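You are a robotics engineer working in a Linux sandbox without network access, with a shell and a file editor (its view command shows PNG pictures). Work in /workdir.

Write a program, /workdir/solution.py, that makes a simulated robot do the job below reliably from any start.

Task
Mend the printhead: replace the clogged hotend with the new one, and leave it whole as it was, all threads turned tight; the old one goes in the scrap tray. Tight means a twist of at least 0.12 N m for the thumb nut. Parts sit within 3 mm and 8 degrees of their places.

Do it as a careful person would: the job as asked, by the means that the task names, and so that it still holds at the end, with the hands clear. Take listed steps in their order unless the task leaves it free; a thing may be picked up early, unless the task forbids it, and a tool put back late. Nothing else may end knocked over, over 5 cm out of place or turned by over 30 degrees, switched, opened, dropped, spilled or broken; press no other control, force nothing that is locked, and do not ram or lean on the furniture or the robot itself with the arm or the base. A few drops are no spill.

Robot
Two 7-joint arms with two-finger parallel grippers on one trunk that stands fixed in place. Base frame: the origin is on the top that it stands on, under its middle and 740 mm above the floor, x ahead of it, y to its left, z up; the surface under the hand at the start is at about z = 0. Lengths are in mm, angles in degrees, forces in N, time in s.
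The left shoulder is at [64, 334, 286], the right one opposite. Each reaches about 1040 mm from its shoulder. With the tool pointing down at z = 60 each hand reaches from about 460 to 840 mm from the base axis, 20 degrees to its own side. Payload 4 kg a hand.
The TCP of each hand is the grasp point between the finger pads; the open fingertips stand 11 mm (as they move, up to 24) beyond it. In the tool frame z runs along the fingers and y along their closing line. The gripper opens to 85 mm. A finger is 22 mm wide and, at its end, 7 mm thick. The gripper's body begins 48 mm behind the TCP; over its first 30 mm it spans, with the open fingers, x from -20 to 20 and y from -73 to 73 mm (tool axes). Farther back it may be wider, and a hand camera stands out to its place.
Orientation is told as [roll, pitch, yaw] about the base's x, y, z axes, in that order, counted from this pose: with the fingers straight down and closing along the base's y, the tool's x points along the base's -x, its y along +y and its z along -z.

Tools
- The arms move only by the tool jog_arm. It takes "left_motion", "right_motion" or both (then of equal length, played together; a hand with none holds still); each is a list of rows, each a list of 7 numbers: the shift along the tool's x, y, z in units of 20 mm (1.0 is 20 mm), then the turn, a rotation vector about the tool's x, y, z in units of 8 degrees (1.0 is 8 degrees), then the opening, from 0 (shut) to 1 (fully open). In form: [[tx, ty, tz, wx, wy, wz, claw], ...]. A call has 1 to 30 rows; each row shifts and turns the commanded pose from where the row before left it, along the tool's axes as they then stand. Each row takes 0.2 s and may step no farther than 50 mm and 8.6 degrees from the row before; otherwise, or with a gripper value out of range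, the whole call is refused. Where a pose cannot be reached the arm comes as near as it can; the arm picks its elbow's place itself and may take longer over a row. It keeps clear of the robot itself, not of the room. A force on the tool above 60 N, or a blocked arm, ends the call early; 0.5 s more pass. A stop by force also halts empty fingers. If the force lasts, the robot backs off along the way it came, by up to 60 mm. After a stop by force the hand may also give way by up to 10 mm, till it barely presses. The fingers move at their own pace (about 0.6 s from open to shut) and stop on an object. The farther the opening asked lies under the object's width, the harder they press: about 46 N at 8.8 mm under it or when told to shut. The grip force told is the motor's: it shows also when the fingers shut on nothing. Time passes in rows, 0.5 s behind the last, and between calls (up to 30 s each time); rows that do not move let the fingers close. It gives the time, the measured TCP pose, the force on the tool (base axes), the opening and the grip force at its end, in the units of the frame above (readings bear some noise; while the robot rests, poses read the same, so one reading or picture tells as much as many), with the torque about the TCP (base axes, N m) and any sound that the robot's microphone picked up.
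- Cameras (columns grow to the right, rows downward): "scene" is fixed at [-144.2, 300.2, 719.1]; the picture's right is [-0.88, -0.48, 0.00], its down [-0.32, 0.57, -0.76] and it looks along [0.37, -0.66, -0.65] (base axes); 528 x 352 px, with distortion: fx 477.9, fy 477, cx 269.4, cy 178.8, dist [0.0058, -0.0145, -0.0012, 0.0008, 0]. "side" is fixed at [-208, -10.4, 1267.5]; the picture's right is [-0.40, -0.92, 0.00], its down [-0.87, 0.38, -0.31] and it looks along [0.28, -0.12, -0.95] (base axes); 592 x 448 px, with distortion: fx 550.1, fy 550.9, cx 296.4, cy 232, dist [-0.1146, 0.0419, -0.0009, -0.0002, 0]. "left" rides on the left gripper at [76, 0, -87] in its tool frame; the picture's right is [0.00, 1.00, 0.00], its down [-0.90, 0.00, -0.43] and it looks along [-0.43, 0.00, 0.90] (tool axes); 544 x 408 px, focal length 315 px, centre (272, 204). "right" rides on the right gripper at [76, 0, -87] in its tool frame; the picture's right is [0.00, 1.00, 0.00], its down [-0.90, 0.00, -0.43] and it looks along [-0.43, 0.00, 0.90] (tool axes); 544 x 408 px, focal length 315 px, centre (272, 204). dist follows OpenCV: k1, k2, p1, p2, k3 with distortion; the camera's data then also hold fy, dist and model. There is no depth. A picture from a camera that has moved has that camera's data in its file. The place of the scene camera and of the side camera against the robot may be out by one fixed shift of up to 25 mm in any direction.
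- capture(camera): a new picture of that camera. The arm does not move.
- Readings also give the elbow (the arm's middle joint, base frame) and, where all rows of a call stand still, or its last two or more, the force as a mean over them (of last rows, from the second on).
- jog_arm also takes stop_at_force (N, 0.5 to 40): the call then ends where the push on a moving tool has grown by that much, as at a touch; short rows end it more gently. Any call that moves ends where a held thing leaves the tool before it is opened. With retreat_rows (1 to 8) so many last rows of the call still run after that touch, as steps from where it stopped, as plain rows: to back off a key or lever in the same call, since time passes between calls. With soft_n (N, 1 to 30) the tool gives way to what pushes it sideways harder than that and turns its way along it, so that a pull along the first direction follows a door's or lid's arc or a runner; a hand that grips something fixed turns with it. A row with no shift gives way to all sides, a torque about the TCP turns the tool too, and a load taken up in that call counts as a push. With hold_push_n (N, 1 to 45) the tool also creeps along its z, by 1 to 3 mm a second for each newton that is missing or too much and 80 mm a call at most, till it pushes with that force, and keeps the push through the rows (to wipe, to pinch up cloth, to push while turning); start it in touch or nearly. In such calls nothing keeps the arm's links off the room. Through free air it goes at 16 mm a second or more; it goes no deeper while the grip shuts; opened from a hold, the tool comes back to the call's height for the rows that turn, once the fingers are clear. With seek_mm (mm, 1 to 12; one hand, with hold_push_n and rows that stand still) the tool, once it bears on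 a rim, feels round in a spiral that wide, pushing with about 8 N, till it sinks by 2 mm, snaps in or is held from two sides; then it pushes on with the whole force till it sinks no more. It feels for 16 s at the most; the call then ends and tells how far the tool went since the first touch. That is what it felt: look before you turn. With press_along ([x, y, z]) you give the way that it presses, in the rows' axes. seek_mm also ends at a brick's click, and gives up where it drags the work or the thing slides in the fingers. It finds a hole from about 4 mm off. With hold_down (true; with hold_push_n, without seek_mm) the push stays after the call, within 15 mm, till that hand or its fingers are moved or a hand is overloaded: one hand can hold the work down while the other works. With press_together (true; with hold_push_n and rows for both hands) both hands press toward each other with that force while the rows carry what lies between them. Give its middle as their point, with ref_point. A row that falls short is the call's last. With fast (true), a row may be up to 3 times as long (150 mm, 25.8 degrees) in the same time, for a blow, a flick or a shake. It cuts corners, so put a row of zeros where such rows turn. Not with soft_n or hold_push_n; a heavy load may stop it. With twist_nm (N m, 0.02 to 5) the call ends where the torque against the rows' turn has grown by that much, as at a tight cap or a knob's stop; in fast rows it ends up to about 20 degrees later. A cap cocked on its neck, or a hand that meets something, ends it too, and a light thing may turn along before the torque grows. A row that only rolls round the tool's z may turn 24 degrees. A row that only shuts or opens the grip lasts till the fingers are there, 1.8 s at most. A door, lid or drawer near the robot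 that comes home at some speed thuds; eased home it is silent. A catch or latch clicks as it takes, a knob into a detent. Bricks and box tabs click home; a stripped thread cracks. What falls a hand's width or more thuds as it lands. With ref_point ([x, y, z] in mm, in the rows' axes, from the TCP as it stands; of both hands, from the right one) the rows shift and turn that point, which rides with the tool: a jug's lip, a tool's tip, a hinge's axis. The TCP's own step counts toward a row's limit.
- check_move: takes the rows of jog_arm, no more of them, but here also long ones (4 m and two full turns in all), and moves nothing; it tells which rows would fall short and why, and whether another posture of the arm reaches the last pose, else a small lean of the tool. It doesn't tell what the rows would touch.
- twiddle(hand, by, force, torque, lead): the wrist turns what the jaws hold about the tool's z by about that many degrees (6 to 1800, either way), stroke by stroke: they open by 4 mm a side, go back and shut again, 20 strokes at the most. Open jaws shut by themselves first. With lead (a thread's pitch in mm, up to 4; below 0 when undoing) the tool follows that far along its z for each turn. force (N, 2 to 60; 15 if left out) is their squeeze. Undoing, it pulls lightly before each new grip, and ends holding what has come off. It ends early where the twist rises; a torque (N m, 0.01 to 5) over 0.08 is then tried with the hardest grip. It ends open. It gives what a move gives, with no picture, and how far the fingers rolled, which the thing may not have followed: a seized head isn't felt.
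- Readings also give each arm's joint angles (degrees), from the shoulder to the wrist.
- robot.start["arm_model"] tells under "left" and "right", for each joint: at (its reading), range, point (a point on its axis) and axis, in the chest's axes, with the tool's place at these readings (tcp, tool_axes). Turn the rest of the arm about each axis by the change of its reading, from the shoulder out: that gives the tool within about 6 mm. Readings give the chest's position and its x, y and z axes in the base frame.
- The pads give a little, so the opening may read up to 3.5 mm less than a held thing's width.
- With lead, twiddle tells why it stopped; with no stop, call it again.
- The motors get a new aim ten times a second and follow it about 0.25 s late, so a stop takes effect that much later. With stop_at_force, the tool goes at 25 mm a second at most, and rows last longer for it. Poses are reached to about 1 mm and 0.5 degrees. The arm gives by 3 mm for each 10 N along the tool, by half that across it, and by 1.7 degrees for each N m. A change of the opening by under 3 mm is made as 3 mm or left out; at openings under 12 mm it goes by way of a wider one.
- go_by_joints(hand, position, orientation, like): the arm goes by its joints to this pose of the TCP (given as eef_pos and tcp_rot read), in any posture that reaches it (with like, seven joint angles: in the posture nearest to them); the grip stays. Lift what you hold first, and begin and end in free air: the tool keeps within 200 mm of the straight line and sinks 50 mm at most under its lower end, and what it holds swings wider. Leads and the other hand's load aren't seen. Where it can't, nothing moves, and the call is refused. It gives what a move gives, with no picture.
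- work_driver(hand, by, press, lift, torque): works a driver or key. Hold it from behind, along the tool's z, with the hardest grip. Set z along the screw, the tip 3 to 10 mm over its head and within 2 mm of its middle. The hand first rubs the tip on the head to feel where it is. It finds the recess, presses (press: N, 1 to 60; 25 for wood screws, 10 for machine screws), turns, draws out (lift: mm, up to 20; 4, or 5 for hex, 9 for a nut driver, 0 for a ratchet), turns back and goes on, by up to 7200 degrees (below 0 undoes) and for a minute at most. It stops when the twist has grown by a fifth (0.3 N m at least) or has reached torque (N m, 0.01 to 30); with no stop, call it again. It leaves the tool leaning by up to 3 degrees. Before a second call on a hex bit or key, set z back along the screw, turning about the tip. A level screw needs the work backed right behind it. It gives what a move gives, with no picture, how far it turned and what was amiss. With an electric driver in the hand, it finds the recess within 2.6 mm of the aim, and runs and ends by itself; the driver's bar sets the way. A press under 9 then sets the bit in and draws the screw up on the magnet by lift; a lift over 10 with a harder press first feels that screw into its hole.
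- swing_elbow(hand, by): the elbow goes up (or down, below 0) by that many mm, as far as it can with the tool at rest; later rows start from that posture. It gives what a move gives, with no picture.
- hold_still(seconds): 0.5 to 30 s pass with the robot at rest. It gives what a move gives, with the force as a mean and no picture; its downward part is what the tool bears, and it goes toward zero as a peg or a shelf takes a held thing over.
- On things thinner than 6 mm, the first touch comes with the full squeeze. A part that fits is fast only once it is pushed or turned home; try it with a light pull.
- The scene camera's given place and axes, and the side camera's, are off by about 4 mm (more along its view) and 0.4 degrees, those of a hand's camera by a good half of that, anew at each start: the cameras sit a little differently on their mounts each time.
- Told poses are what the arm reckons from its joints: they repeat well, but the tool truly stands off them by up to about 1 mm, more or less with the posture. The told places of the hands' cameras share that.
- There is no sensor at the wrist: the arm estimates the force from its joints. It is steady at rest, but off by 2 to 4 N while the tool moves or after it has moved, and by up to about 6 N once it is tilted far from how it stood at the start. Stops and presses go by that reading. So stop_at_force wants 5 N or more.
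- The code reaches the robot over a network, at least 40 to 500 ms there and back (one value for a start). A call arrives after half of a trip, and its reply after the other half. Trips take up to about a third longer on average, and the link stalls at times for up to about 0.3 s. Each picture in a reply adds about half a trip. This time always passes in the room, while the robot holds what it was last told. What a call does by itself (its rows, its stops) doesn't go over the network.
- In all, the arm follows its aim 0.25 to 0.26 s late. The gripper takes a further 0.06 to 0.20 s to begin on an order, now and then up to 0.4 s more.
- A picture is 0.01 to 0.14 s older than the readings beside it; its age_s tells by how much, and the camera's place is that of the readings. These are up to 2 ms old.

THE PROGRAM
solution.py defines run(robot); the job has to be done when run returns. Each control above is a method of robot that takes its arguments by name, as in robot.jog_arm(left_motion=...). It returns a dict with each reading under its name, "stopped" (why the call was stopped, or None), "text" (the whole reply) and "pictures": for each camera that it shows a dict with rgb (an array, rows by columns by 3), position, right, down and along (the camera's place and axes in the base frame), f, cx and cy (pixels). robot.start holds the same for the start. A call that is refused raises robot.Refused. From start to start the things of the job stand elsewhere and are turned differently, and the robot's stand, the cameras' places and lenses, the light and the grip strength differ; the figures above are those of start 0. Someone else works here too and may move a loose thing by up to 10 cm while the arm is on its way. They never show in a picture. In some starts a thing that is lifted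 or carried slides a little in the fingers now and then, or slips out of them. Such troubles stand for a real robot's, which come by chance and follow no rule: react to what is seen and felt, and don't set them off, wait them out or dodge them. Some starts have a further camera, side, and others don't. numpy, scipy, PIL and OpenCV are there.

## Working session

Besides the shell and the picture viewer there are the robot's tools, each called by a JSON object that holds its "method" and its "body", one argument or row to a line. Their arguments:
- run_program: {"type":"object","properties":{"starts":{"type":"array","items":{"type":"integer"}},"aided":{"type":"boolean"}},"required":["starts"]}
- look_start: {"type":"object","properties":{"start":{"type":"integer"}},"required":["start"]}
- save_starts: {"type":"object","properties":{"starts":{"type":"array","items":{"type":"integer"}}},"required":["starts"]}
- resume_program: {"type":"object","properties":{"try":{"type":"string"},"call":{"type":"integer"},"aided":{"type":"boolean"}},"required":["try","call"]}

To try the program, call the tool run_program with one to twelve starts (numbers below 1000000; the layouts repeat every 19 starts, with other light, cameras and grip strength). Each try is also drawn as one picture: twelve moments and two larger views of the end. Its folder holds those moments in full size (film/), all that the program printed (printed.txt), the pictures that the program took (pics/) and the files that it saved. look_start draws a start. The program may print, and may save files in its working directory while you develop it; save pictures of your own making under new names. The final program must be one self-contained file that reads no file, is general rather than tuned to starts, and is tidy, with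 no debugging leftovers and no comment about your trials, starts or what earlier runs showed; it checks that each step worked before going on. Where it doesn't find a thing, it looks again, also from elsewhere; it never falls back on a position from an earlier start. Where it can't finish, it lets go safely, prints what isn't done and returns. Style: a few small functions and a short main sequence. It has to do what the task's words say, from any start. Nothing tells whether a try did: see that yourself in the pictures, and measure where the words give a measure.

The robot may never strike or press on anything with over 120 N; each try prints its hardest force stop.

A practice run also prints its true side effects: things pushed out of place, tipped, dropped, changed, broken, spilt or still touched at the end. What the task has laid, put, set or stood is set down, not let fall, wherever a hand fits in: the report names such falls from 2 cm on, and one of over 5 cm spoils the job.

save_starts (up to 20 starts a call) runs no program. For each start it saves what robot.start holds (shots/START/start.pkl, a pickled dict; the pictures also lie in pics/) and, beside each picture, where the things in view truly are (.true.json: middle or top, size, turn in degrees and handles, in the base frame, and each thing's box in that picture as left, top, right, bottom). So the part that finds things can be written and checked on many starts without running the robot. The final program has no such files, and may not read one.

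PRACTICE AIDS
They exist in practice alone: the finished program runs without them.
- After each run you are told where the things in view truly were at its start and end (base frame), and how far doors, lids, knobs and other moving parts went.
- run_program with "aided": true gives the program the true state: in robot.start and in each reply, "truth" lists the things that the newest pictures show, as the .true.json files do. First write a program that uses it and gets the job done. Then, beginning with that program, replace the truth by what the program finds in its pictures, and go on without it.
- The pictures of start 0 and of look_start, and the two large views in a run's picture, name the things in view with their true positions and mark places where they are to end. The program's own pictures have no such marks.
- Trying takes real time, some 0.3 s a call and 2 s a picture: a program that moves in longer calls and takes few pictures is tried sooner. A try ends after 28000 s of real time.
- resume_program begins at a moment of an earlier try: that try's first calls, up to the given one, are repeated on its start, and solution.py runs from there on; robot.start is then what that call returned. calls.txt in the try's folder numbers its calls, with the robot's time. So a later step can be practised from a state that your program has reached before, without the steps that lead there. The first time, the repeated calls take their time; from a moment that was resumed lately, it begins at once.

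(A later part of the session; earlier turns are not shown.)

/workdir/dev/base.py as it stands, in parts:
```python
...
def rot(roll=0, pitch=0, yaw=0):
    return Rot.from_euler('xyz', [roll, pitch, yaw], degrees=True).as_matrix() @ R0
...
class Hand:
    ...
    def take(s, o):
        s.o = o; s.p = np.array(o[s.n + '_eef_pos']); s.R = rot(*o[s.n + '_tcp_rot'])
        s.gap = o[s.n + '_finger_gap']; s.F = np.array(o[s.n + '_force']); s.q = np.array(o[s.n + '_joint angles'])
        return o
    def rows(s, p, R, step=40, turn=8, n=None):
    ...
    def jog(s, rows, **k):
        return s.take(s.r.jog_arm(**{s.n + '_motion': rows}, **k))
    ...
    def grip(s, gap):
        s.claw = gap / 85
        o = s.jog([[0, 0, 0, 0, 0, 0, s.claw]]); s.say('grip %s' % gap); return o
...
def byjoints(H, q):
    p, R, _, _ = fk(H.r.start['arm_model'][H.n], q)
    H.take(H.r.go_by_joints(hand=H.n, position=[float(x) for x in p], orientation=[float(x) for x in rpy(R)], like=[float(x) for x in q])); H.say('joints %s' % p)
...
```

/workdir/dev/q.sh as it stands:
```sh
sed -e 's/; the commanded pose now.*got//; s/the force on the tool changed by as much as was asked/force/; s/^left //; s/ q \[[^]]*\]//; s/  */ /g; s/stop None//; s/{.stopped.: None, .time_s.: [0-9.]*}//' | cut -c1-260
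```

View /workdir/v/a.png

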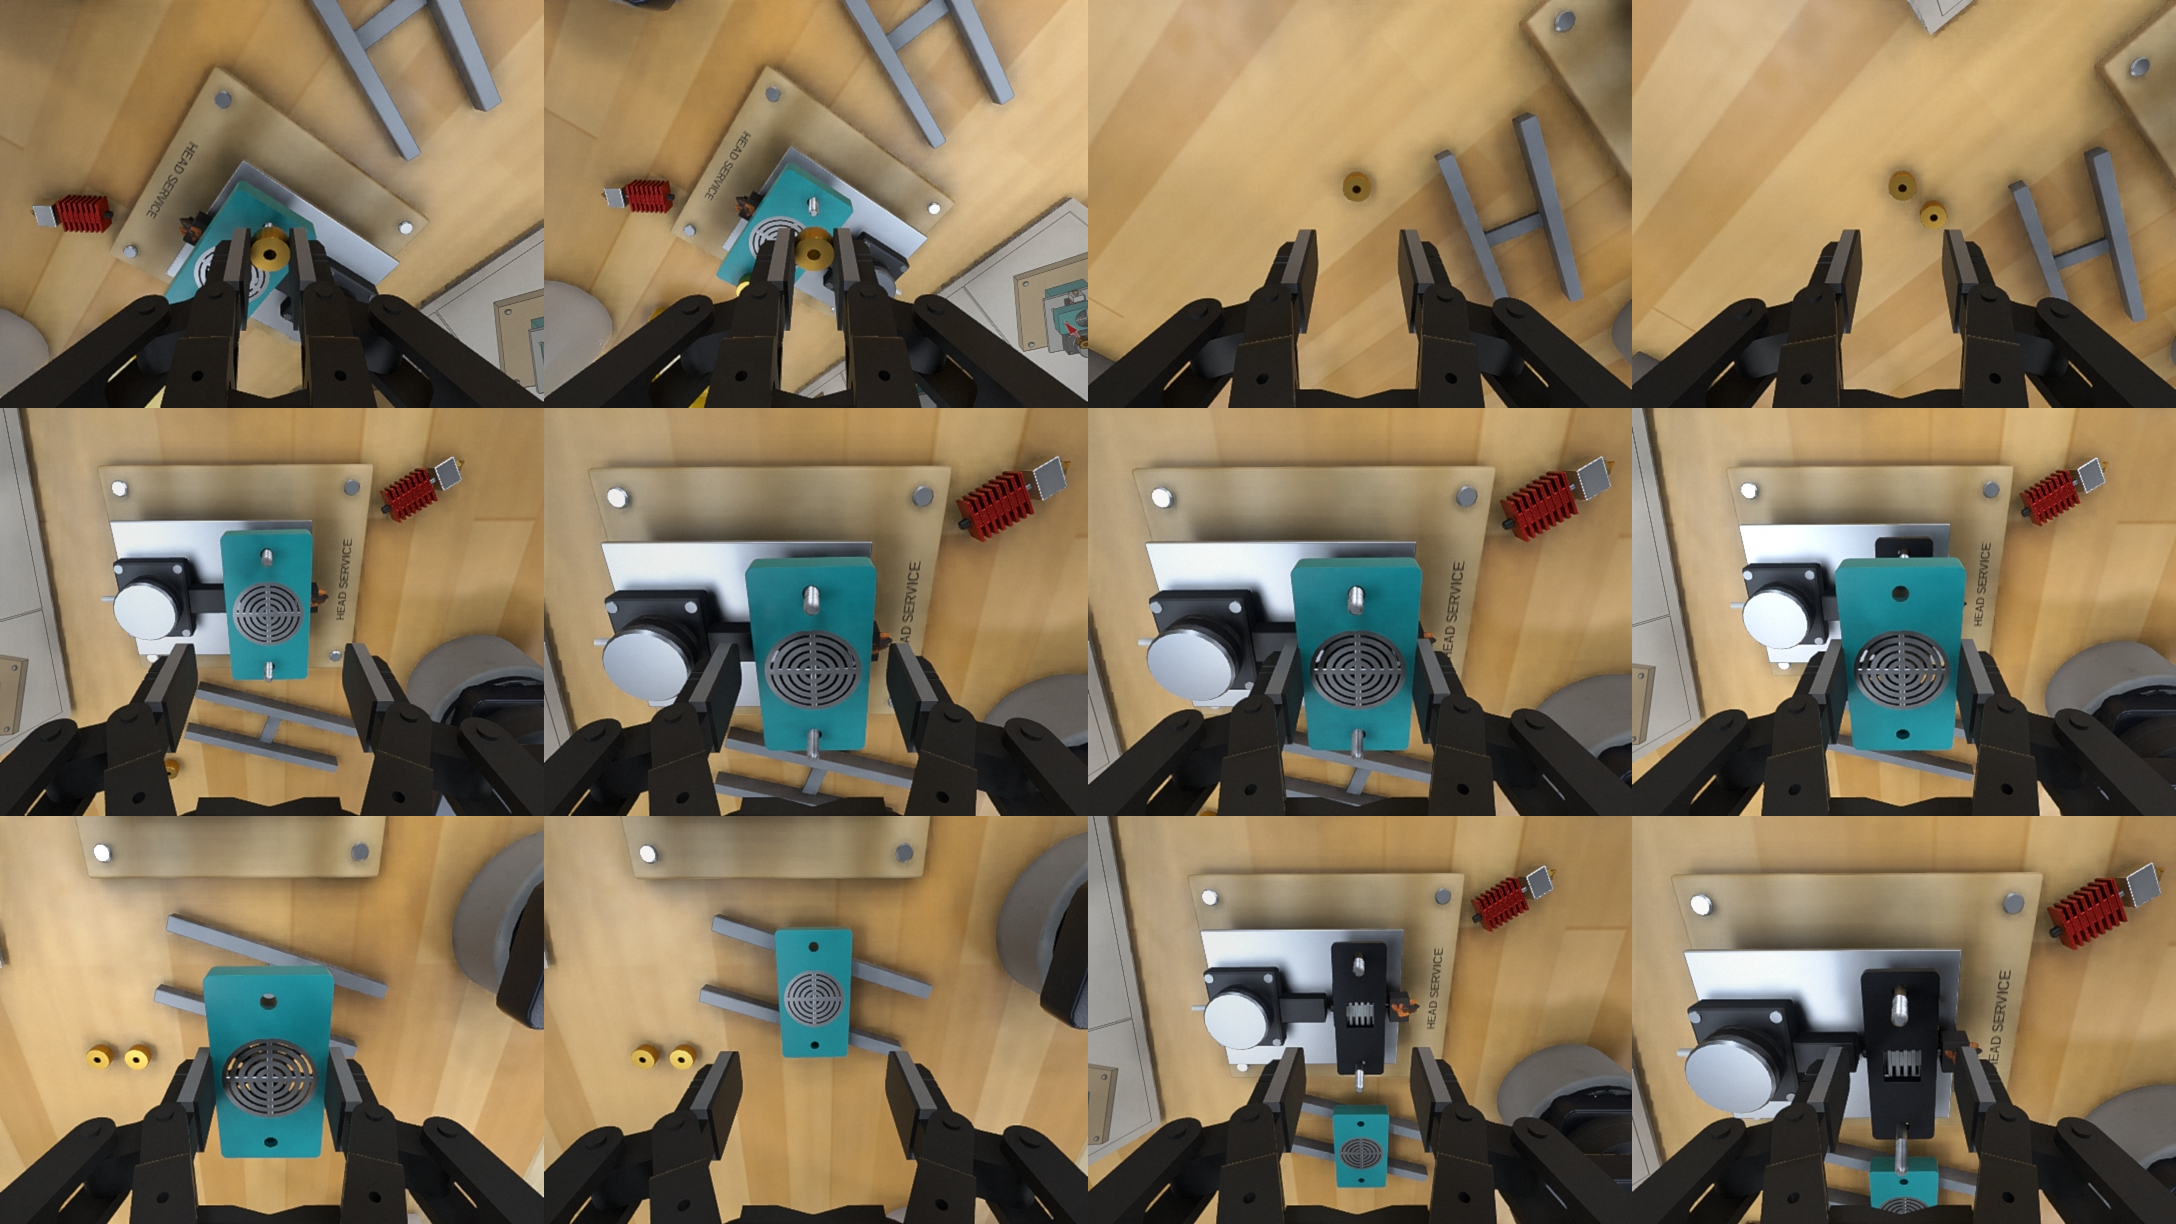

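View /workdir/v/b.png

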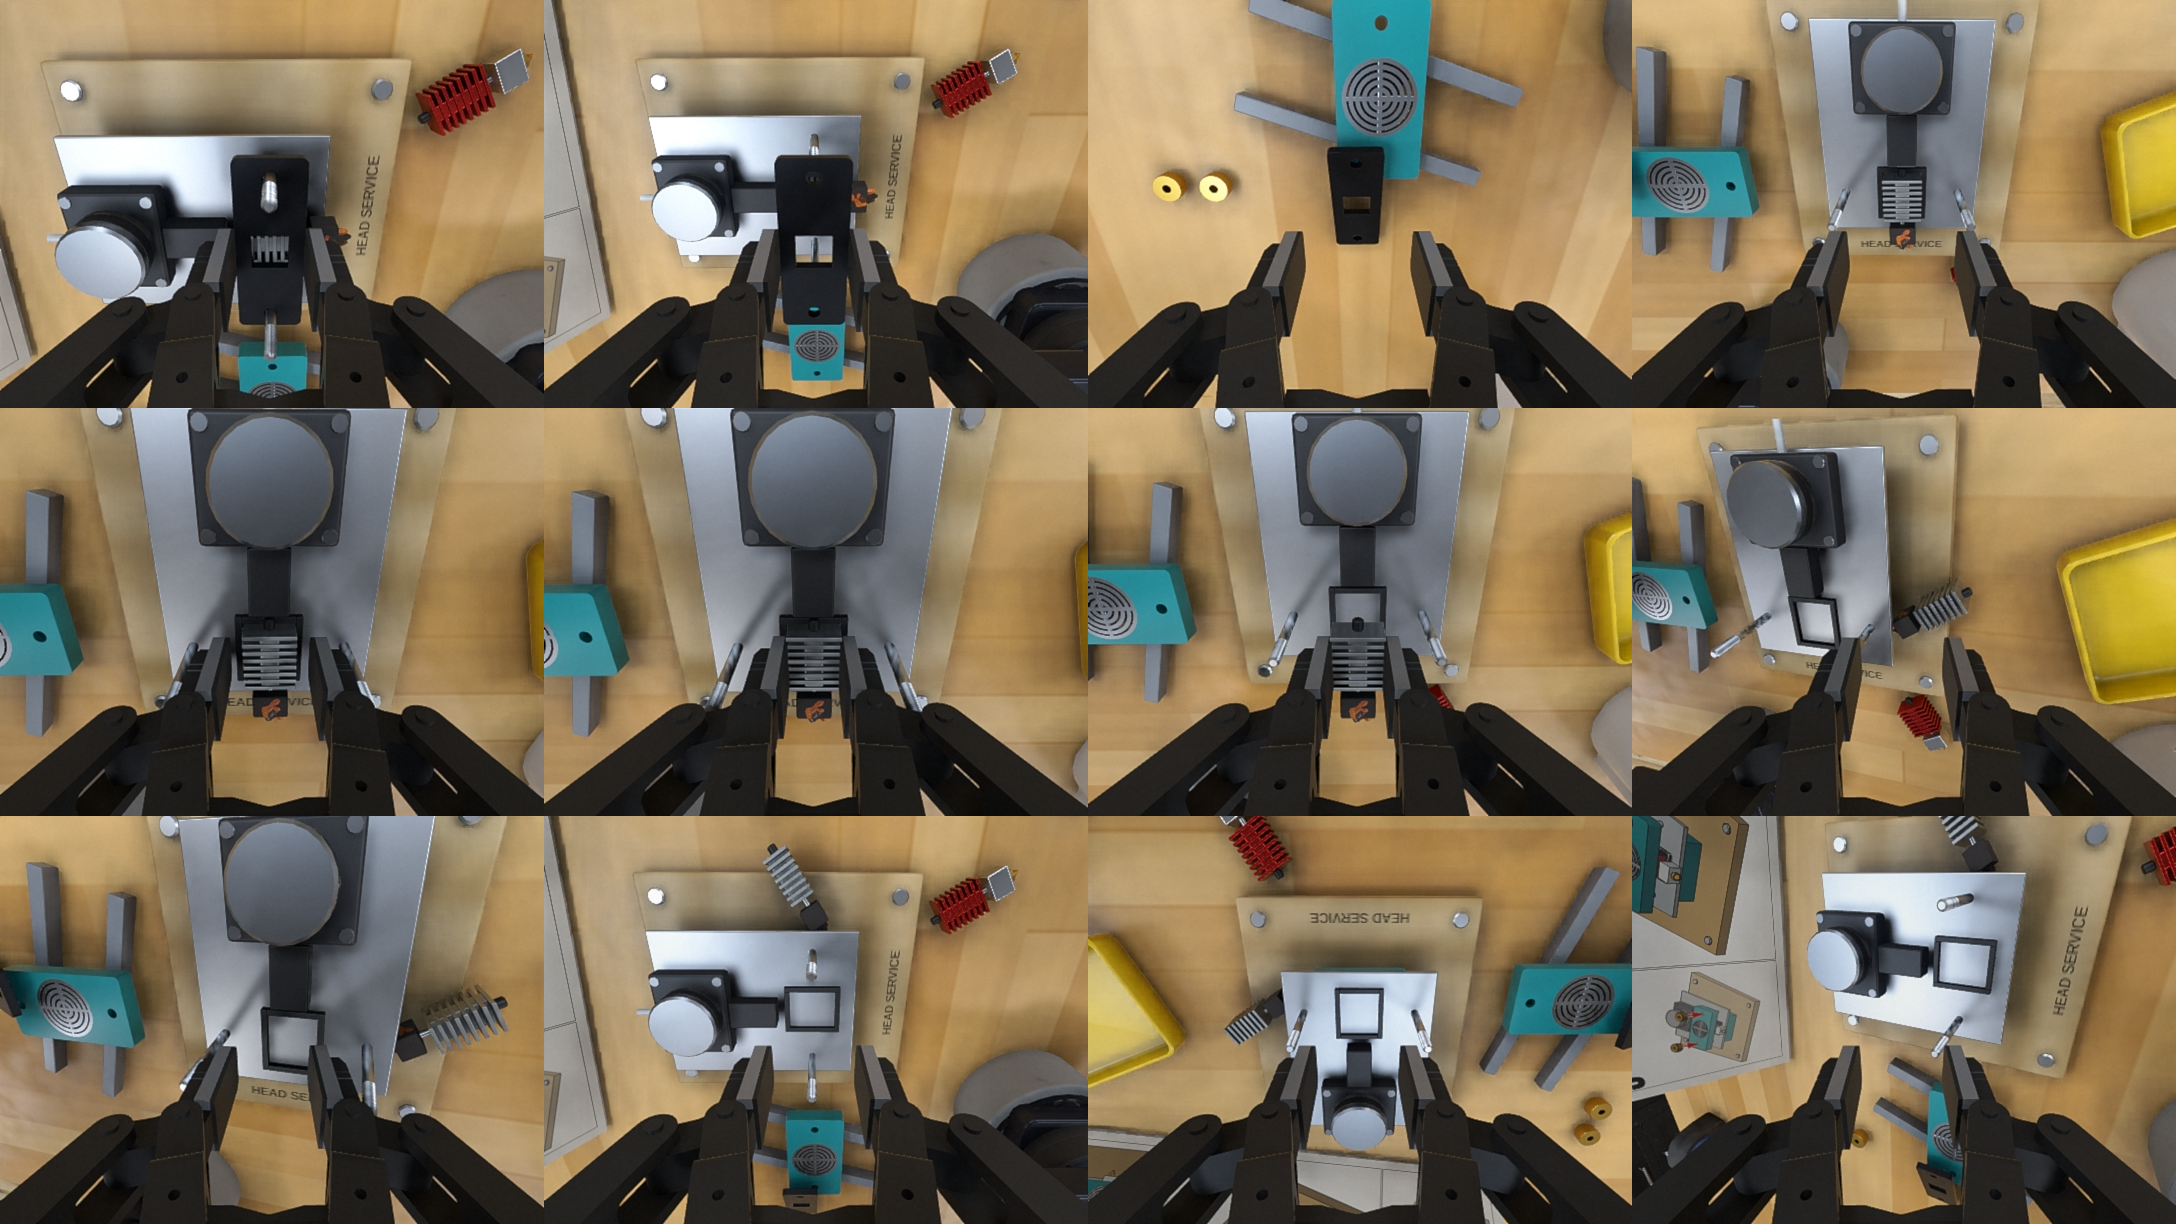

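```bash
cd /workdir; tail -32 runs/004_start0/printed.txt | sh dev/q.sh; grep -n "h4\|h5" -B6 -A3 runs/004_start0/solution.py | tail -30
```

```text
go [169. 47. 120.] -> [168.6 47.2 119.7] [-0.2 0.1 89.8] gap 45.9 gf 42.9 F [-2.4 1.1 -1.2] T [-0.27, -0.58, 0.03]  t 560.0
go [169. 47. 40.] -> [168. 48. 39.5] [-0.2 0. 89.7] gap 45.9 gf 43.3 F [ 0.3 0.7 -0.1] T [-0.1, -0.16, 0.11]  t 562.0
go [169. 47. 20.] -> [169.1 46.3 35.2] [-0.2 0.1 89.8] gap 45.9 gf 42.9 F [0.8 0. 0.3] T [-0.07, -0.14, 0.1] stop stopped in row 7 (left hand): force t 564.2
grip 62 -> [169.2 46.2 35.2] [-0.2 0.1 89.7] gap 61.6 gf 0.1 F [ 0.8 -0.2 -0.4] T [-0.04, -0.13, 0.1]  t 565.5
go [169. 47. 120.] -> [168.7 47.4 120.8] [-0.3 0.2 89.8] gap 62.1 gf 0.0 F [-0.4 1.6 -1.7] T [-0.26, -0.18, -0.04]  t 567.0
go [ 170. -100. 130.] -> [ 170. -100.7 128.1] [-0.2 -0.1 89.7] gap 45.6 gf 0.1 F [-0.4 2.6 0.2] T [-0.45, -0.22, -0.01]  t 569.4
go [ 170. -100. 74.] -> [170.6 -99.5 74.2] [-0.2 0.1 89.8] gap 45.6 gf 0.0 F [-0.5 0. 0.8] T [-0.15, -0.22, 0.16]  t 571.3
go [ 170. -100. 74.] -> [169.6 -99.6 74.6] [-0.2 0.1 89.7] gap 45.6 gf 0.0 F [-0.4 1. 0.9] T [-0.27, -0.19, 0.1]  t 572.3
grip 20 -> [ 170. -100.4 74.7] [-0.2 0.1 89.8] gap 30.0 gf 43.0 F [-0.2 0.4 0.2] T [-0.21, -0.19, 0.08]  t 574.4
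go [ 170. -100. 120.] -> [169.9 -99.8 119.5] [-0.2 0.1 89.8] gap 30.0 gf 43.3 F [-0.2 0.3 -1.5] T [-0.14, -0.34, 0.02]  t 577.8
go [180. 100. 120.] -> [179.4 100. 119.6] [ 0. 0. 89.7] gap 30.0 gf 43.1 F [-0.6 -0.9 -0.9] T [0.07, -0.28, 0.12]  t 580.5
go [180. 100. 45.] -> [180.9 100.1 46.9] [ 0.1 0.1 89.8] gap 30.0 gf 43.8 F [-0.4 0.7 7. ] T [-0.13, 0.04, 0.11]  t 581.9
go [180. 100. 20.] -> [180.8 100.5 46.9] [ 0.3 0.2 89.8] gap 30.0 gf 43.6 F [-0.8 1.4 2. ] T [-0.08, -0.19, 0.05] stop stopped in row 3 (left hand): force t 583.5
grip 46 -> [181.3 99.4 46.8] [-0.2 0. 89.8] gap 46.4 gf 0.1 F [-0.8 0.4 -0.5] T [-0.02, -0.22, 0.06]  t 585.0
go [180. 100. 100.] -> [179.3 100.3 100.3] [-0.3 0.1 89.7] gap 46.4 gf 0.1 F [-0.4 -1. -0.2] T [0.03, -0.22, -0.15]  t 586.2
go [ 170. -100. 120.] -> [ 169.8 -100.2 119. ] [-0.2 -0.1 89.7] gap 46.4 gf 0.1 F [1.3 2. 1.3] T [-0.41, 0.15, 0.09]  t 589.1
go [ 170. -100. 120.] -> [ 170.3 -100. 121.1] [ -0.1 -0.4 -179.6] gap 46.4 gf 0.0 F [ 1.5 0.7 -1.7] T [-0.3, -0.02, 0.07]  t 592.4
go [ 168. -100. 62.] -> [ 169. -100. 66.8] [ 0.4 -0.2 -179.8] gap 34.3 gf 0.0 F [-0.5 3.1 12.8] T [-0.03, -0.05, 0.02]  t 594.3
go [ 168. -100. 62.] -> [ 168.9 -100.2 64.7] [ 0.6 -0.1 -179.7] gap 34.0 gf 0.0 F [ 1.8 5.8 19.5] T [-0.13, -0.01, 0.0]  t 595.3
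grip 10 -> [168.6 -99.9 64. ] [ 0. 0. -180.] gap 21.9 gf 45.9 F [-0.2 5.4 17.1] T [-0.01, -0.12, 0.0]  t 597.6
go [ 168. -100. 100.] -> [166.5 -99.9 93. ] [ 0.1 0. 179.9] gap 21.9 gf 45.9 F [ 0.5 0.2 -1.8] T [-0.06, -0.04, -0.09]  t 600.7
go [ 190. -301. 120.] -> [ 178.9 -136.1 107.7] [-12.7 -0.9 179.1] gap 21.9 gf 45.8 F [2.2 8.2 0.6] T [-0.81, 0.17, 0.08] stop stopped in row 5 (left hand): the arm was blocked; the commanded pose is now the measured one t 606.5
go [ 190. -301. 45.] -> [ 179.2 -164.9 97. ] [-14.7 -1.4 178.9] gap 21.9 gf 45.3 F [-0.3 1.1 -1.7] T [-0.07, -0.08, 0.01]  t 607.6
go [ 190. -301. 20.] -> [ 179.7 -168.2 94.6] [-14.8 -1.2 179. ] gap 21.9 gf 46.2 F [ 0.5 2.3 -0.9] T [-0.43, 0.07, 0.05]  t 633.1
grip 36 -> [ 179.7 -168.2 94.6] [-14.8 -1.2 179. ] gap 35.6 gf 0.0 F [ 0.5 2.2 -0.5] T [-0.41, 0.08, 0.04]  t 634.4
go [ 190. -301. 120.] -> [ 179.7 -168.2 94.5] [-14.8 -1.2 179. ] gap 35.6 gf 0.2 F [ 0.5 2.3 -0.4] T [-0.42, 0.07, 0.04]  t 635.6
go [ 168. -100. 120.] -> [ 168.3 -100.5 120.4] [-14.5 -1. 179. ] gap 35.6 gf 0.0 F [ 1. -0.9 0.7] T [0.05, 0.01, 0.1]  t 637.5
go [ 168. -100. 70.] -> [167.5 -98.7 76.2] [-14.3 -1. 179. ] gap 34.3 gf 0.2 F [ 0.5 5.5 16.2] T [-0.42, -0.16, 0.0]  t 638.8
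go [ 168. -100. 120.] -> [ 167.8 -101.2 114. ] [-14.7 -1.2 179. ] gap 35.6 gf 0.1 F [ 0.3 -0.4 -0.5] T [-0.08, -0.11, -0.06]  t 640.6
go [ 168. -100. 120.] -> [169. -99.9 119.5] [-0.1 -0.2 90. ] gap 35.6 gf 0.1 F [ 0.2 -0.3 -1. ] T [0.03, -0.2, 0.07]  t 643.9
go [ 168. -100. 120.] -> [ 166.9 -100.1 119.7] [-0.2 0. 0.2] gap 35.6 gf 0.0 F [-0.9 -0.7 -1.5] T [-0.09, -0.27, -0.02]  t 647.8
go [168. -70. 120.] -> [168.5 -69.9 120.7] [-25. 0.4 90. ] gap 35.6 gf 0.0 F [ 0.7 1.3 -1.1] T [-0.45, -0.13, 0.11]  t 651.8
67-    L.go([170,-100,130], gap=46); L.look('d1')
68-    L.go([170,-100,74]); L.go([170,-100,74]); L.look('d2'); L.grip(20); L.look('d3')
69-    L.go([170,-100,120], step=5); L.look('d4')
70-    L.go([180,100,120]); L.go([180,100,45]); L.go([180,100,20], step=1.5, stop_at_force=6); L.grip(46); L.go([180,100,100]); L.look('d5')
71-    L.go([170,-100,120]); L.go([170,-100,120], rot(0,0,180)); L.look('h1')
72-    L.go([168,-100,62], gap=36); L.go([168,-100,62]); L.look('h2'); L.grip(10); L.look('h3')
73:    L.go([168,-100,100], step=5); L.look('h4')
74:    L.go([190,-301,120]); L.go([190,-301,45]); L.go([190,-301,20], step=1.5, stop_at_force=6); L.grip(36);  L.go([190,-301,120]); L.look('h5')
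75-    L.go([168,-100,120]); L.go([168,-100,70]); L.look('p1'); L.go([168,-100,120]); L.go([168,-100,120], rot(0,0,90)); L.look('p2'); L.go([168,-100,120], rot(0,0,0)); L.look('p3')
76-    L.go([168,-70,120], rot(-25,0,90)); L.look('p4')
```

```bash
cd /workdir; cat > dev/lay.py <<'E'
import json, numpy as np, glob
for s in range(19):
    T={}
    for f in glob.glob(f'shots/{s}/pics/*.true.json'):
        for t in json.load(open(f))['things']: T[t['name']]=t
    g=lambda n:(tuple(int(v) for v in T[n]['centre'][:2])+(int(T[n]['yaw']),)) if n in T else None
    print(s,'head',g('fan cover'),'new',g('new hotend'),'tray',g('scrap tray'),'leaf',g('leaflet'),'rest',g('parts rest'))
E
python dev/lay.py
```

```text
0 head (170, -100, -90) new (70, -163, -57) tray (190, -301, -68) leaf (416, -192, -98) rest (169, 47, -108)
1 head (120, -50, -90) new (80, -166, -160) tray (186, -219, -96) leaf (364, -152, -93) rest None
2 head (170, -100, -90) new (133, -262, -17) tray (243, -329, -98) leaf (453, -106, -98) rest (210, 115, -125)
3 head (170, -100, -90) new (39, -120, 112) tray None leaf (397, -92, -92) rest None
4 head (170, -300, -90) new (241, -589, -69) tray (298, -430, 4) leaf (503, -329, -89) rest None
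5 head (170, -100, -90) new (56, -130, -94) tray None leaf (446, -200, -97) rest (249, 103, -101)
6 head (170, -100, -90) new (105, -215, -136) tray None leaf (450, -194, -85) rest (263, 103, -107)
7 head (170, -300, -90) new (66, -590, 110) tray (220, -494, 82) leaf (465, -355, -75) rest None
8 head (170, -100, -90) new (105, -229, 66) tray (224, -346, -111) leaf (418, -86, -89) rest None
9 head (170, -50, -90) new (14, -178, 10) tray None leaf (499, -33, -96) rest None
10 head (170, -100, -90) new (69, -165, -95) tray (243, -268, -121) leaf (488, -154, -95) rest (267, 52, -63)
11 head (120, -50, -90) new (21, -169, -67) tray (212, -247, -92) leaf (414, -75, -79) rest None
12 head (170, -300, -90) new (141, -564, 17) tray (266, -465, -47) leaf (485, -326, -88) rest None
13 head (170, -100, -90) new (163, -208, 162) tray (286, -298, -98) leaf (485, -207, -97) rest None
14 head (170, -300, -90) new (31, -541, -134) tray (298, -440, 113) leaf (482, -350, -89) rest (259, -156, -76)
15 head (120, -50, -90) new (-2, -231, 163) tray None leaf (373, -25, -98) rest None
16 head (170, -100, -90) new (0, -209, 65) tray None leaf (467, -143, -105) rest None
17 head (170, -300, -90) new (3, -434, 171) tray (216, -538, -105) leaf (436, -354, -90) rest None
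18 head (170, -100, -90) new (155, -289, -166) tray (260, -281, -73) leaf (481, -163, -92) rest (259, 80, -125)
```

```bash
cd /workdir; cat > dev/e9.py <<'E'
def run(robot):
    L = Hand(robot, 'left'); Rt = Hand(robot, 'right')
    L.say = Rt.say = lambda t: None
    C = [L.p.copy(), L.R.copy()]
    def go(p, R=None, step=40, **k):
        R = C[1] if R is None else R
        L.p, L.R = C; rows = L.rows(p, R, step); C[:] = np.array(p, float), R
        o = L.jog(rows, **k); return o
    def err(tag, n=3):
        out = [np.r_[L.p - C[0], Rot.from_matrix(C[1].T @ L.R).as_rotvec(degrees=True)]]
        for i in range(n):
            L.take(robot.hold_still(seconds=0.5)); out.append(np.r_[L.p - C[0], Rot.from_matrix(C[1].T @ L.R).as_rotvec(degrees=True)])
        print(tag, *[np.round(x[:3], 1) for x in out], np.round(out[-1][3:], 1), L.F)
    go([L.p[0], L.p[1], 380]); Rt.go([Rt.p[0], Rt.p[1], 380]); byjoints(Rt, [0,-25,90,110,30,70,-90])
    go([250, 100, 300], rot(0,0,90)); err('a')
    go([250, 150, 150], rot(0,0,180)); err('b')
    go([250, 150, 80]); err('c')
    go([250, 150, 50], step=4); err('d')
    go([251, 150, 50]); err('e', 1)
    go([251.5, 150.5, 50]); err('e', 1)
    go([250, 150, 50]); err('e', 1)
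    L.grip(20); err('grip', 1)
    o = go([250, 150, 15], step=2, stop_at_force=6); print(o['stopped'], L.p, L.F); C[:] = L.p.copy(), L.R.copy(); err('stop', 1)
    go([250, 150, 40]); err('up')
    go([250, 150, 27]); err('dn', 1)
    o = L.jog([[0,0,0,0,0,0,L.claw]]*3, hold_push_n=8); print(o['text'][:400], L.p, L.F); C[:] = L.p.copy(), L.R.copy(); err('push', 1)
    go([250, 150, 40]); err('up')
    go([250, 150, 27]); err('dn', 1)
    o = L.jog([[0,0,0,0,0,0,L.claw]]*3, hold_push_n=8, seek_mm=3); print(o['text'][:400], L.p, L.F); C[:] = L.p.copy(), L.R.copy(); err('seek', 1)
    go([250, 150, 40]); err('up')
    go([250, 150, 130]); err('up', 1)
    for y in (90, 0, 90, 180):
        go([200, -50, 130], rot(0,0,y)); err('yaw%d' % y, 2)
    import time
    t = time.time(); o = robot.check_move(left_motion=[[5,0,0,0,0,0,.5],[0,0,-3,0,0,10,.5],[0,-30,0,0,0,0,.5]]); print(o, time.time() - t)
    t = time.time(); o = robot.check_move(left_motion=[[0,0,0,0,0,-25,.5]]); print(o, time.time() - t)
    t = time.time(); o = robot.check_move(left_motion=[[0,0,0,0,0,25,.5]]); print(o, time.time() - t)
    t = time.time(); o = robot.check_move(left_motion=[[0,0,0,0,0,40,.5]]); print(o, time.time() - t)
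    print(robot.hold_still(seconds=0.5)['time_s'], L.o['time_s'])
E
cat dev/base.py dev/e9.py > solution.py
```

```text
(no output)
```

{"method": "run_program", "body": {
  "starts": [0],
  "aided": true
}}

```text
start 0: the program ran to its end; ended at 122 s after 68 calls; force stops 0; side effects: none; picture: runs/011_start0/film.png
truly, at the start (base frame, mm): new hotend middle [70.0, -163.0, 7.0], turned -57.0 degrees; fan cover middle [170.0, -100.0, 61.0], turned -90.0 degrees; thumb nut middle [170.0, -66.0, 72.0], turned -90.0 degrees; thumb nut middle [170.0, -134.0, 72.0], turned -90.0 degrees; clogged hotend middle [158.0, -100.0, 43.0], turned -90.0 degrees; scrap top [190.0, -301.0, 4.0], turned -68.0 degrees; leaflet middle [416.0, -192.0, 133.0], turned -98.0 degrees; scrap tray middle [190.0, -301.0, 11.0], turned -68.0 degrees; parts rest middle [169.0, 47.0, 6.0], turned -108.0 degrees
truly, at the end (base frame, mm): new hotend middle [70.0, -163.0, 7.0], turned -57.0 degrees; fan cover middle [170.0, -100.0, 61.0], turned -90.0 degrees; thumb nut middle [170.0, -66.0, 72.0], turned -90.0 degrees; thumb nut middle [170.0, -134.0, 72.0], turned -90.0 degrees; clogged hotend middle [158.0, -100.0, 43.0], turned -90.0 degrees; scrap top [190.0, -301.0, 4.0], turned -68.0 degrees; parts rest middle [169.0, 47.0, 6.0], turned -108.0 degrees; leaflet middle [416.0, -192.0, 133.0], turned -98.0 degrees; scrap tray middle [190.0, -301.0, 11.0], turned -68.0 degrees; tape measure middle [520.0, 200.0, 33.0], turned 82.0 degrees
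72.0], 'size': [18.0, 18.0, 11.0], 'yaw': -90.0, 'tilt': 0, 'foot_top_z': [67.0, 78.0]}, {'name': 'thumb nut', 'centre': [170.0, -134.0, 72.0], 'size': [18.0, 18.0, 11.0], 'yaw': -90.0, 'tilt': 0, 'foot_top_z': [67.0, 78.0]}, {'name': 'clogged hotend', 'centre': [158.0, -100.0, 43.0], 'size': [22.0, 50.0, 14.0], 'yaw': -90.0, 'tilt': 0, 'foot_top_z': [36.0, 50.0]}, {'name': 'scrap', 'top': [190.0, -301.0, 4.0], 'size': [114.0, 84.0], 'yaw': -68.0}, {'name': 'parts rest', 'centre': [169.0, 47.0, 6.0], 'size': [60.0, 150.0, 12.0], 'yaw': -108.0, 'tilt': 0, 'foot_top_z': [0.0, 12.0]}, {'name': 'leaflet', 'centre': [416.0, -192.0, 133.0], 'size': [420.0, 193.0, 265.0], 'yaw': -98.0, 'tilt': 0, 'foot_top_z': [0.0, 265.0]}, {'name': 'scrap tray', 'centre': [190.0, -301.0, 11.0], 'size': [120.0, 90.0, 22.0], 'yaw': -68.0, 'tilt': 0, 'foot_top_z': [0.0, 22.0]}, {'name': 'tape measure', 'centre': [520.0, 200.0, 33.0], 'size': [72.0, 32.0, 67.0], 'yaw': 82.0, 'tilt': 1, 'foot_top_z': [0.0, 67.0]}], 'pictures': {}} 0.25478601455688477
{'stopped': None, 'text': 'every row is in reach', 'every row is in reach': '', 'truth': [{'name': 'new hotend', 'centre': [70.0, -163.0, 7.0], 'size': [22.0, 50.0, 14.0], 'yaw': -57.0, 'tilt': 0, 'foot_top_z': [0.0, 14.0]}, {'name': 'fan cover', 'centre': [170.0, -100.0, 61.0], 'size': [88.0, 46.0, 12.0], 'yaw': -90.0, 'tilt': 0, 'foot_top_z': [55.0, 67.0]}, {'name': 'thumb nut', 'centre': [170.0, -66.0, 72.0], 'size': [18.0, 18.0, 11.0], 'yaw': -90.0, 'tilt': 0, 'foot_top_z': [67.0, 78.0]}, {'name': 'thumb nut', 'centre': [170.0, -134.0, 72.0], 'size': [18.0, 18.0, 11.0], 'yaw': -90.0, 'tilt': 0, 'foot_top_z': [67.0, 78.0]}, {'name': 'clogged hotend', 'centre': [158.0, -100.0, 43.0], 'size': [22.0, 50.0, 14.0], 'yaw': -90.0, 'tilt': 0, 'foot_top_z':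 [36.0, 50.0]}, {'name': 'scrap', 'top': [190.0, -301.0, 4.0], 'size': [114.0, 84.0], 'yaw': -68.0}, {'name': 'parts rest', 'centre': [169.0, 47.0, 6.0], 'size': [60.0, 150.0, 12.0], 'yaw': -108.0, 'tilt': 0, 'foot_top_z': [0.0, 12.0]}, {'name': 'leaflet', 'centre': [416.0, -192.0, 133.0], 'size': [420.0, 193.0, 265.0], 'yaw': -98.0, 'tilt': 0, 'foot_top_z': [0.0, 265.0]}, {'name': 'scrap tray', 'centre': [190.0, -301.0, 11.0], 'size': [120.0, 90.0, 22.0], 'yaw': -68.0, 'tilt': 0, 'foot_top_z': [0.0, 22.0]}, {'name': 'tape measure', 'centre': [520.0, 200.0, 33.0], 'size': [72.0, 32.0, 67.0], 'yaw': 82.0, 'tilt': 1, 'foot_top_z': [0.0, 67.0]}], 'pictures': {}} 0.6206645965576172
121.5 118.7
```

```bash
cd /workdir; sed -e "s/'truth'.*'pictures'//" runs/011_start0/printed.txt | sed 's/  */ /g' | cut -c1-520
```

```text
a [-0.5 0.6 -0.8] [-0.4 0.3 -0.7] [-0.4 0.3 -0.6] [-0.4 0.3 -0.6] [ 0.1 -0.1 0.2] [-0.1 1.6 -0.9]
b [0.1 0.2 0.2] [ 0. 0.2 -0.2] [ 0. 0.2 -0.2] [ 0. 0.2 -0.2] [ 0.1 -0.1 0. ] [-1.6 0.9 -0.9]
c [-0.5 0.4 -0.1] [-0.2 0.1 0.2] [-0.2 0.1 0.2] [-0.2 0.1 0.2] [ 0.1 -0.1 0. ] [-0.6 0.7 0.6]
d [ 0. 0.1 -0.4] [ 0.1 0.1 -0.3] [ 0. 0.1 -0.3] [ 0. 0.1 -0.3] [ 0.1 -0.1 0. ] [-0.1 1.9 -0.3]
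e [-1. 0.1 -0.3] [-1. 0.1 -0.3] [ 0.1 -0.1 0. ] [-0.2 2. -0.1]
e [-0.4 0.2 -0.2] [-0.5 0.3 -0.2] [ 0.1 -0.1 0. ] [-1.1 1.5 -0.2]
e [ 0. -0.1 -0.6] [ 0.1 -0.2 -0.5] [ 0.1 -0.1 0. ] [-1.1 1. -0.8]
grip [ 0.1 -0.2 -0.6] [ 0.1 -0.2 -0.6] [ 0.1 -0.1 0. ] [-1.2 1. -0.8]
stopped in row 15 (left hand): the force on the tool changed by as much as was asked; the commanded pose now lies on the row's line, as far along as the tool got [250. 150.4 24. ] [-0.6 1.3 -0.3]
stop [0. 0. 0.] [0.1 0. 0. ] [0. 0. 0.] [-0.8 1.4 -0.5]
up [ 0.1 -0.6 0.6] [ 0. -0.6 0.1] [ 0. -0.6 0.1] [ 0. -0.6 0.1] [0. 0. 0.] [ 1.1 0. -2.6]
dn [-0.2 -0.3 0.4] [-0.4 -0.5 0.6] [0. 0. 0.] [ 0.1 1.6 -0.9]
time_s: 58.1
left_eef_pos: [249.7, 149.3, 24.0]
left_tcp_rot: [0.0, 0.0, -180.0]
left_force: [-0.8, 2.2, 9.2]
left_mean force: [-0.58, 1.99, 5.84]
left_ft_torque: [-0.36, -0.28, 0.0]
left_finger_gap: 19.7
left_grip_force: 0.1
left_joint angles: [42.5, 31.4, -1.1, 140.7, 4.3, 7.9, -47.7]
left_elbow: [225.0, 186.2, 645.2]
right_eef_pos: [-76.8, -650.3, 266.3]
right_tcp_rot: [-1.9, 3.4, 10.0]
right_f [249.7 149.3 24. ] [-0.8 2.2 9.2]
push [0. 0. 0.] [0. 0. 0.] [0. 0. 0.] [-0.9 2.1 9.1]
up [ 0. 0.3 -3. ] [-0.1 0.4 -3.4] [-0.1 0.4 -3.3] [-0.1 0.4 -3.4] [ 0.1 -0.1 0. ] [ 0.2 1.4 -0.6]
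dn [ 0.3 0.1 -3. ] [ 0.3 0.1 -3. ] [ 0.1 -0. 0. ] [0.3 3. 2.5]
time_s: 84.5
left_eef_pos: [252.4, 146.2, 24.0]
left_tcp_rot: [-0.1, 0.2, -179.6]
left_force: [4.2, 1.8, 6.0]
left_mean force: [-0.02, 1.14, 8.25]
left_ft_torque: [-0.15, -0.07, 0.01]
left_finger_gap: 19.7
left_grip_force: 0.0
left_joint angles: [43.3, 31.5, -0.4, 140.1, 2.7, 8.3, -46.7]
left_elbow: [223.9, 183.0, 645.0]
right_eef_pos: [-77.2, -649.9, 266.4]
right_tcp_rot: [-1.9, 3.4, 10.0]
right_ [252.4 146.2 24. ] [4.2 1.8 6. ]
seek [0. 0. 0.] [0. 0. 0.] [-0. 0. 0.1] [4.1 2. 6. ]
up [-2.6 0.3 -2.8] [-2.5 -0.2 -2.5] [-2.4 -0.2 -2.5] [-2.5 -0.2 -2.5] [-0. -0.2 0.1] [-0.7 1.5 -0.7]
up [-1.8 0.1 -2.1] [-1.7 0.1 -2.7] [-0. -0.2 0.1] [-0.4 0.6 0.3]
yaw90 [-3.6 1. -1.7] [-3.6 0.9 -1.8] [-3.6 0.9 -1.8] [-0.2 -0.1 0.1] [ 0.1 1.1 -2.7]
yaw0 [-3.3 0.8 -2.1] [-3.3 0.7 -1.6] [-3.3 0.7 -1.6] [0.2 0.2 0.1] [-0.8 0.4 -1.5]
yaw90 [-3.1 1. -2.5] [-2.9 1.1 -2.5] [-2.9 1.1 -2.5] [-0.3 0.1 0.5] [ 0.1 1.5 -0.2]
yaw180 [-2.9 0.8 -1.8] [-2.9 0.8 -1.9] [-2.8 0.8 -1.9] [-0.2 -0.3 0.4] [ 0. -0.2 -0.9]
{'stopped': None, 'text': 'left hand would fall short: row 3 (row 3: joint 4 at its end (1 is at the shoulder); short by 200.0 mm and 0.0 degrees; no clear posture reaches the last pose from here)', 'left hand would fall short': 'row 3 (row 3: joint 4 at its end (1 is at the shoulder); short by 200.0 mm and 0.0 degrees; no clear posture reaches the last pose from here)', : {}} 0.5189042091369629
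{'stopped': None, 'text': "left hand would fall short: row 1 (row 1: the arm would meet the robot's body; short by 0.0 mm and 47.0 degrees; another posture of the arm reaches the last pose)", 'left hand would fall short': "row 1 (row 1: the arm would meet the robot's body; short by 0.0 mm and 47.0 degrees; another posture of the arm reaches the last pose)", : {}} 0.4584846496582031
{'stopped': None, 'text': 'every row is in reach', 'every row is in reach': '', : {}} 0.25478601455688477
{'stopped': None, 'text': 'every row is in reach', 'every row is in reach': '', : {}} 0.6206645965576172
121.5 118.7
```

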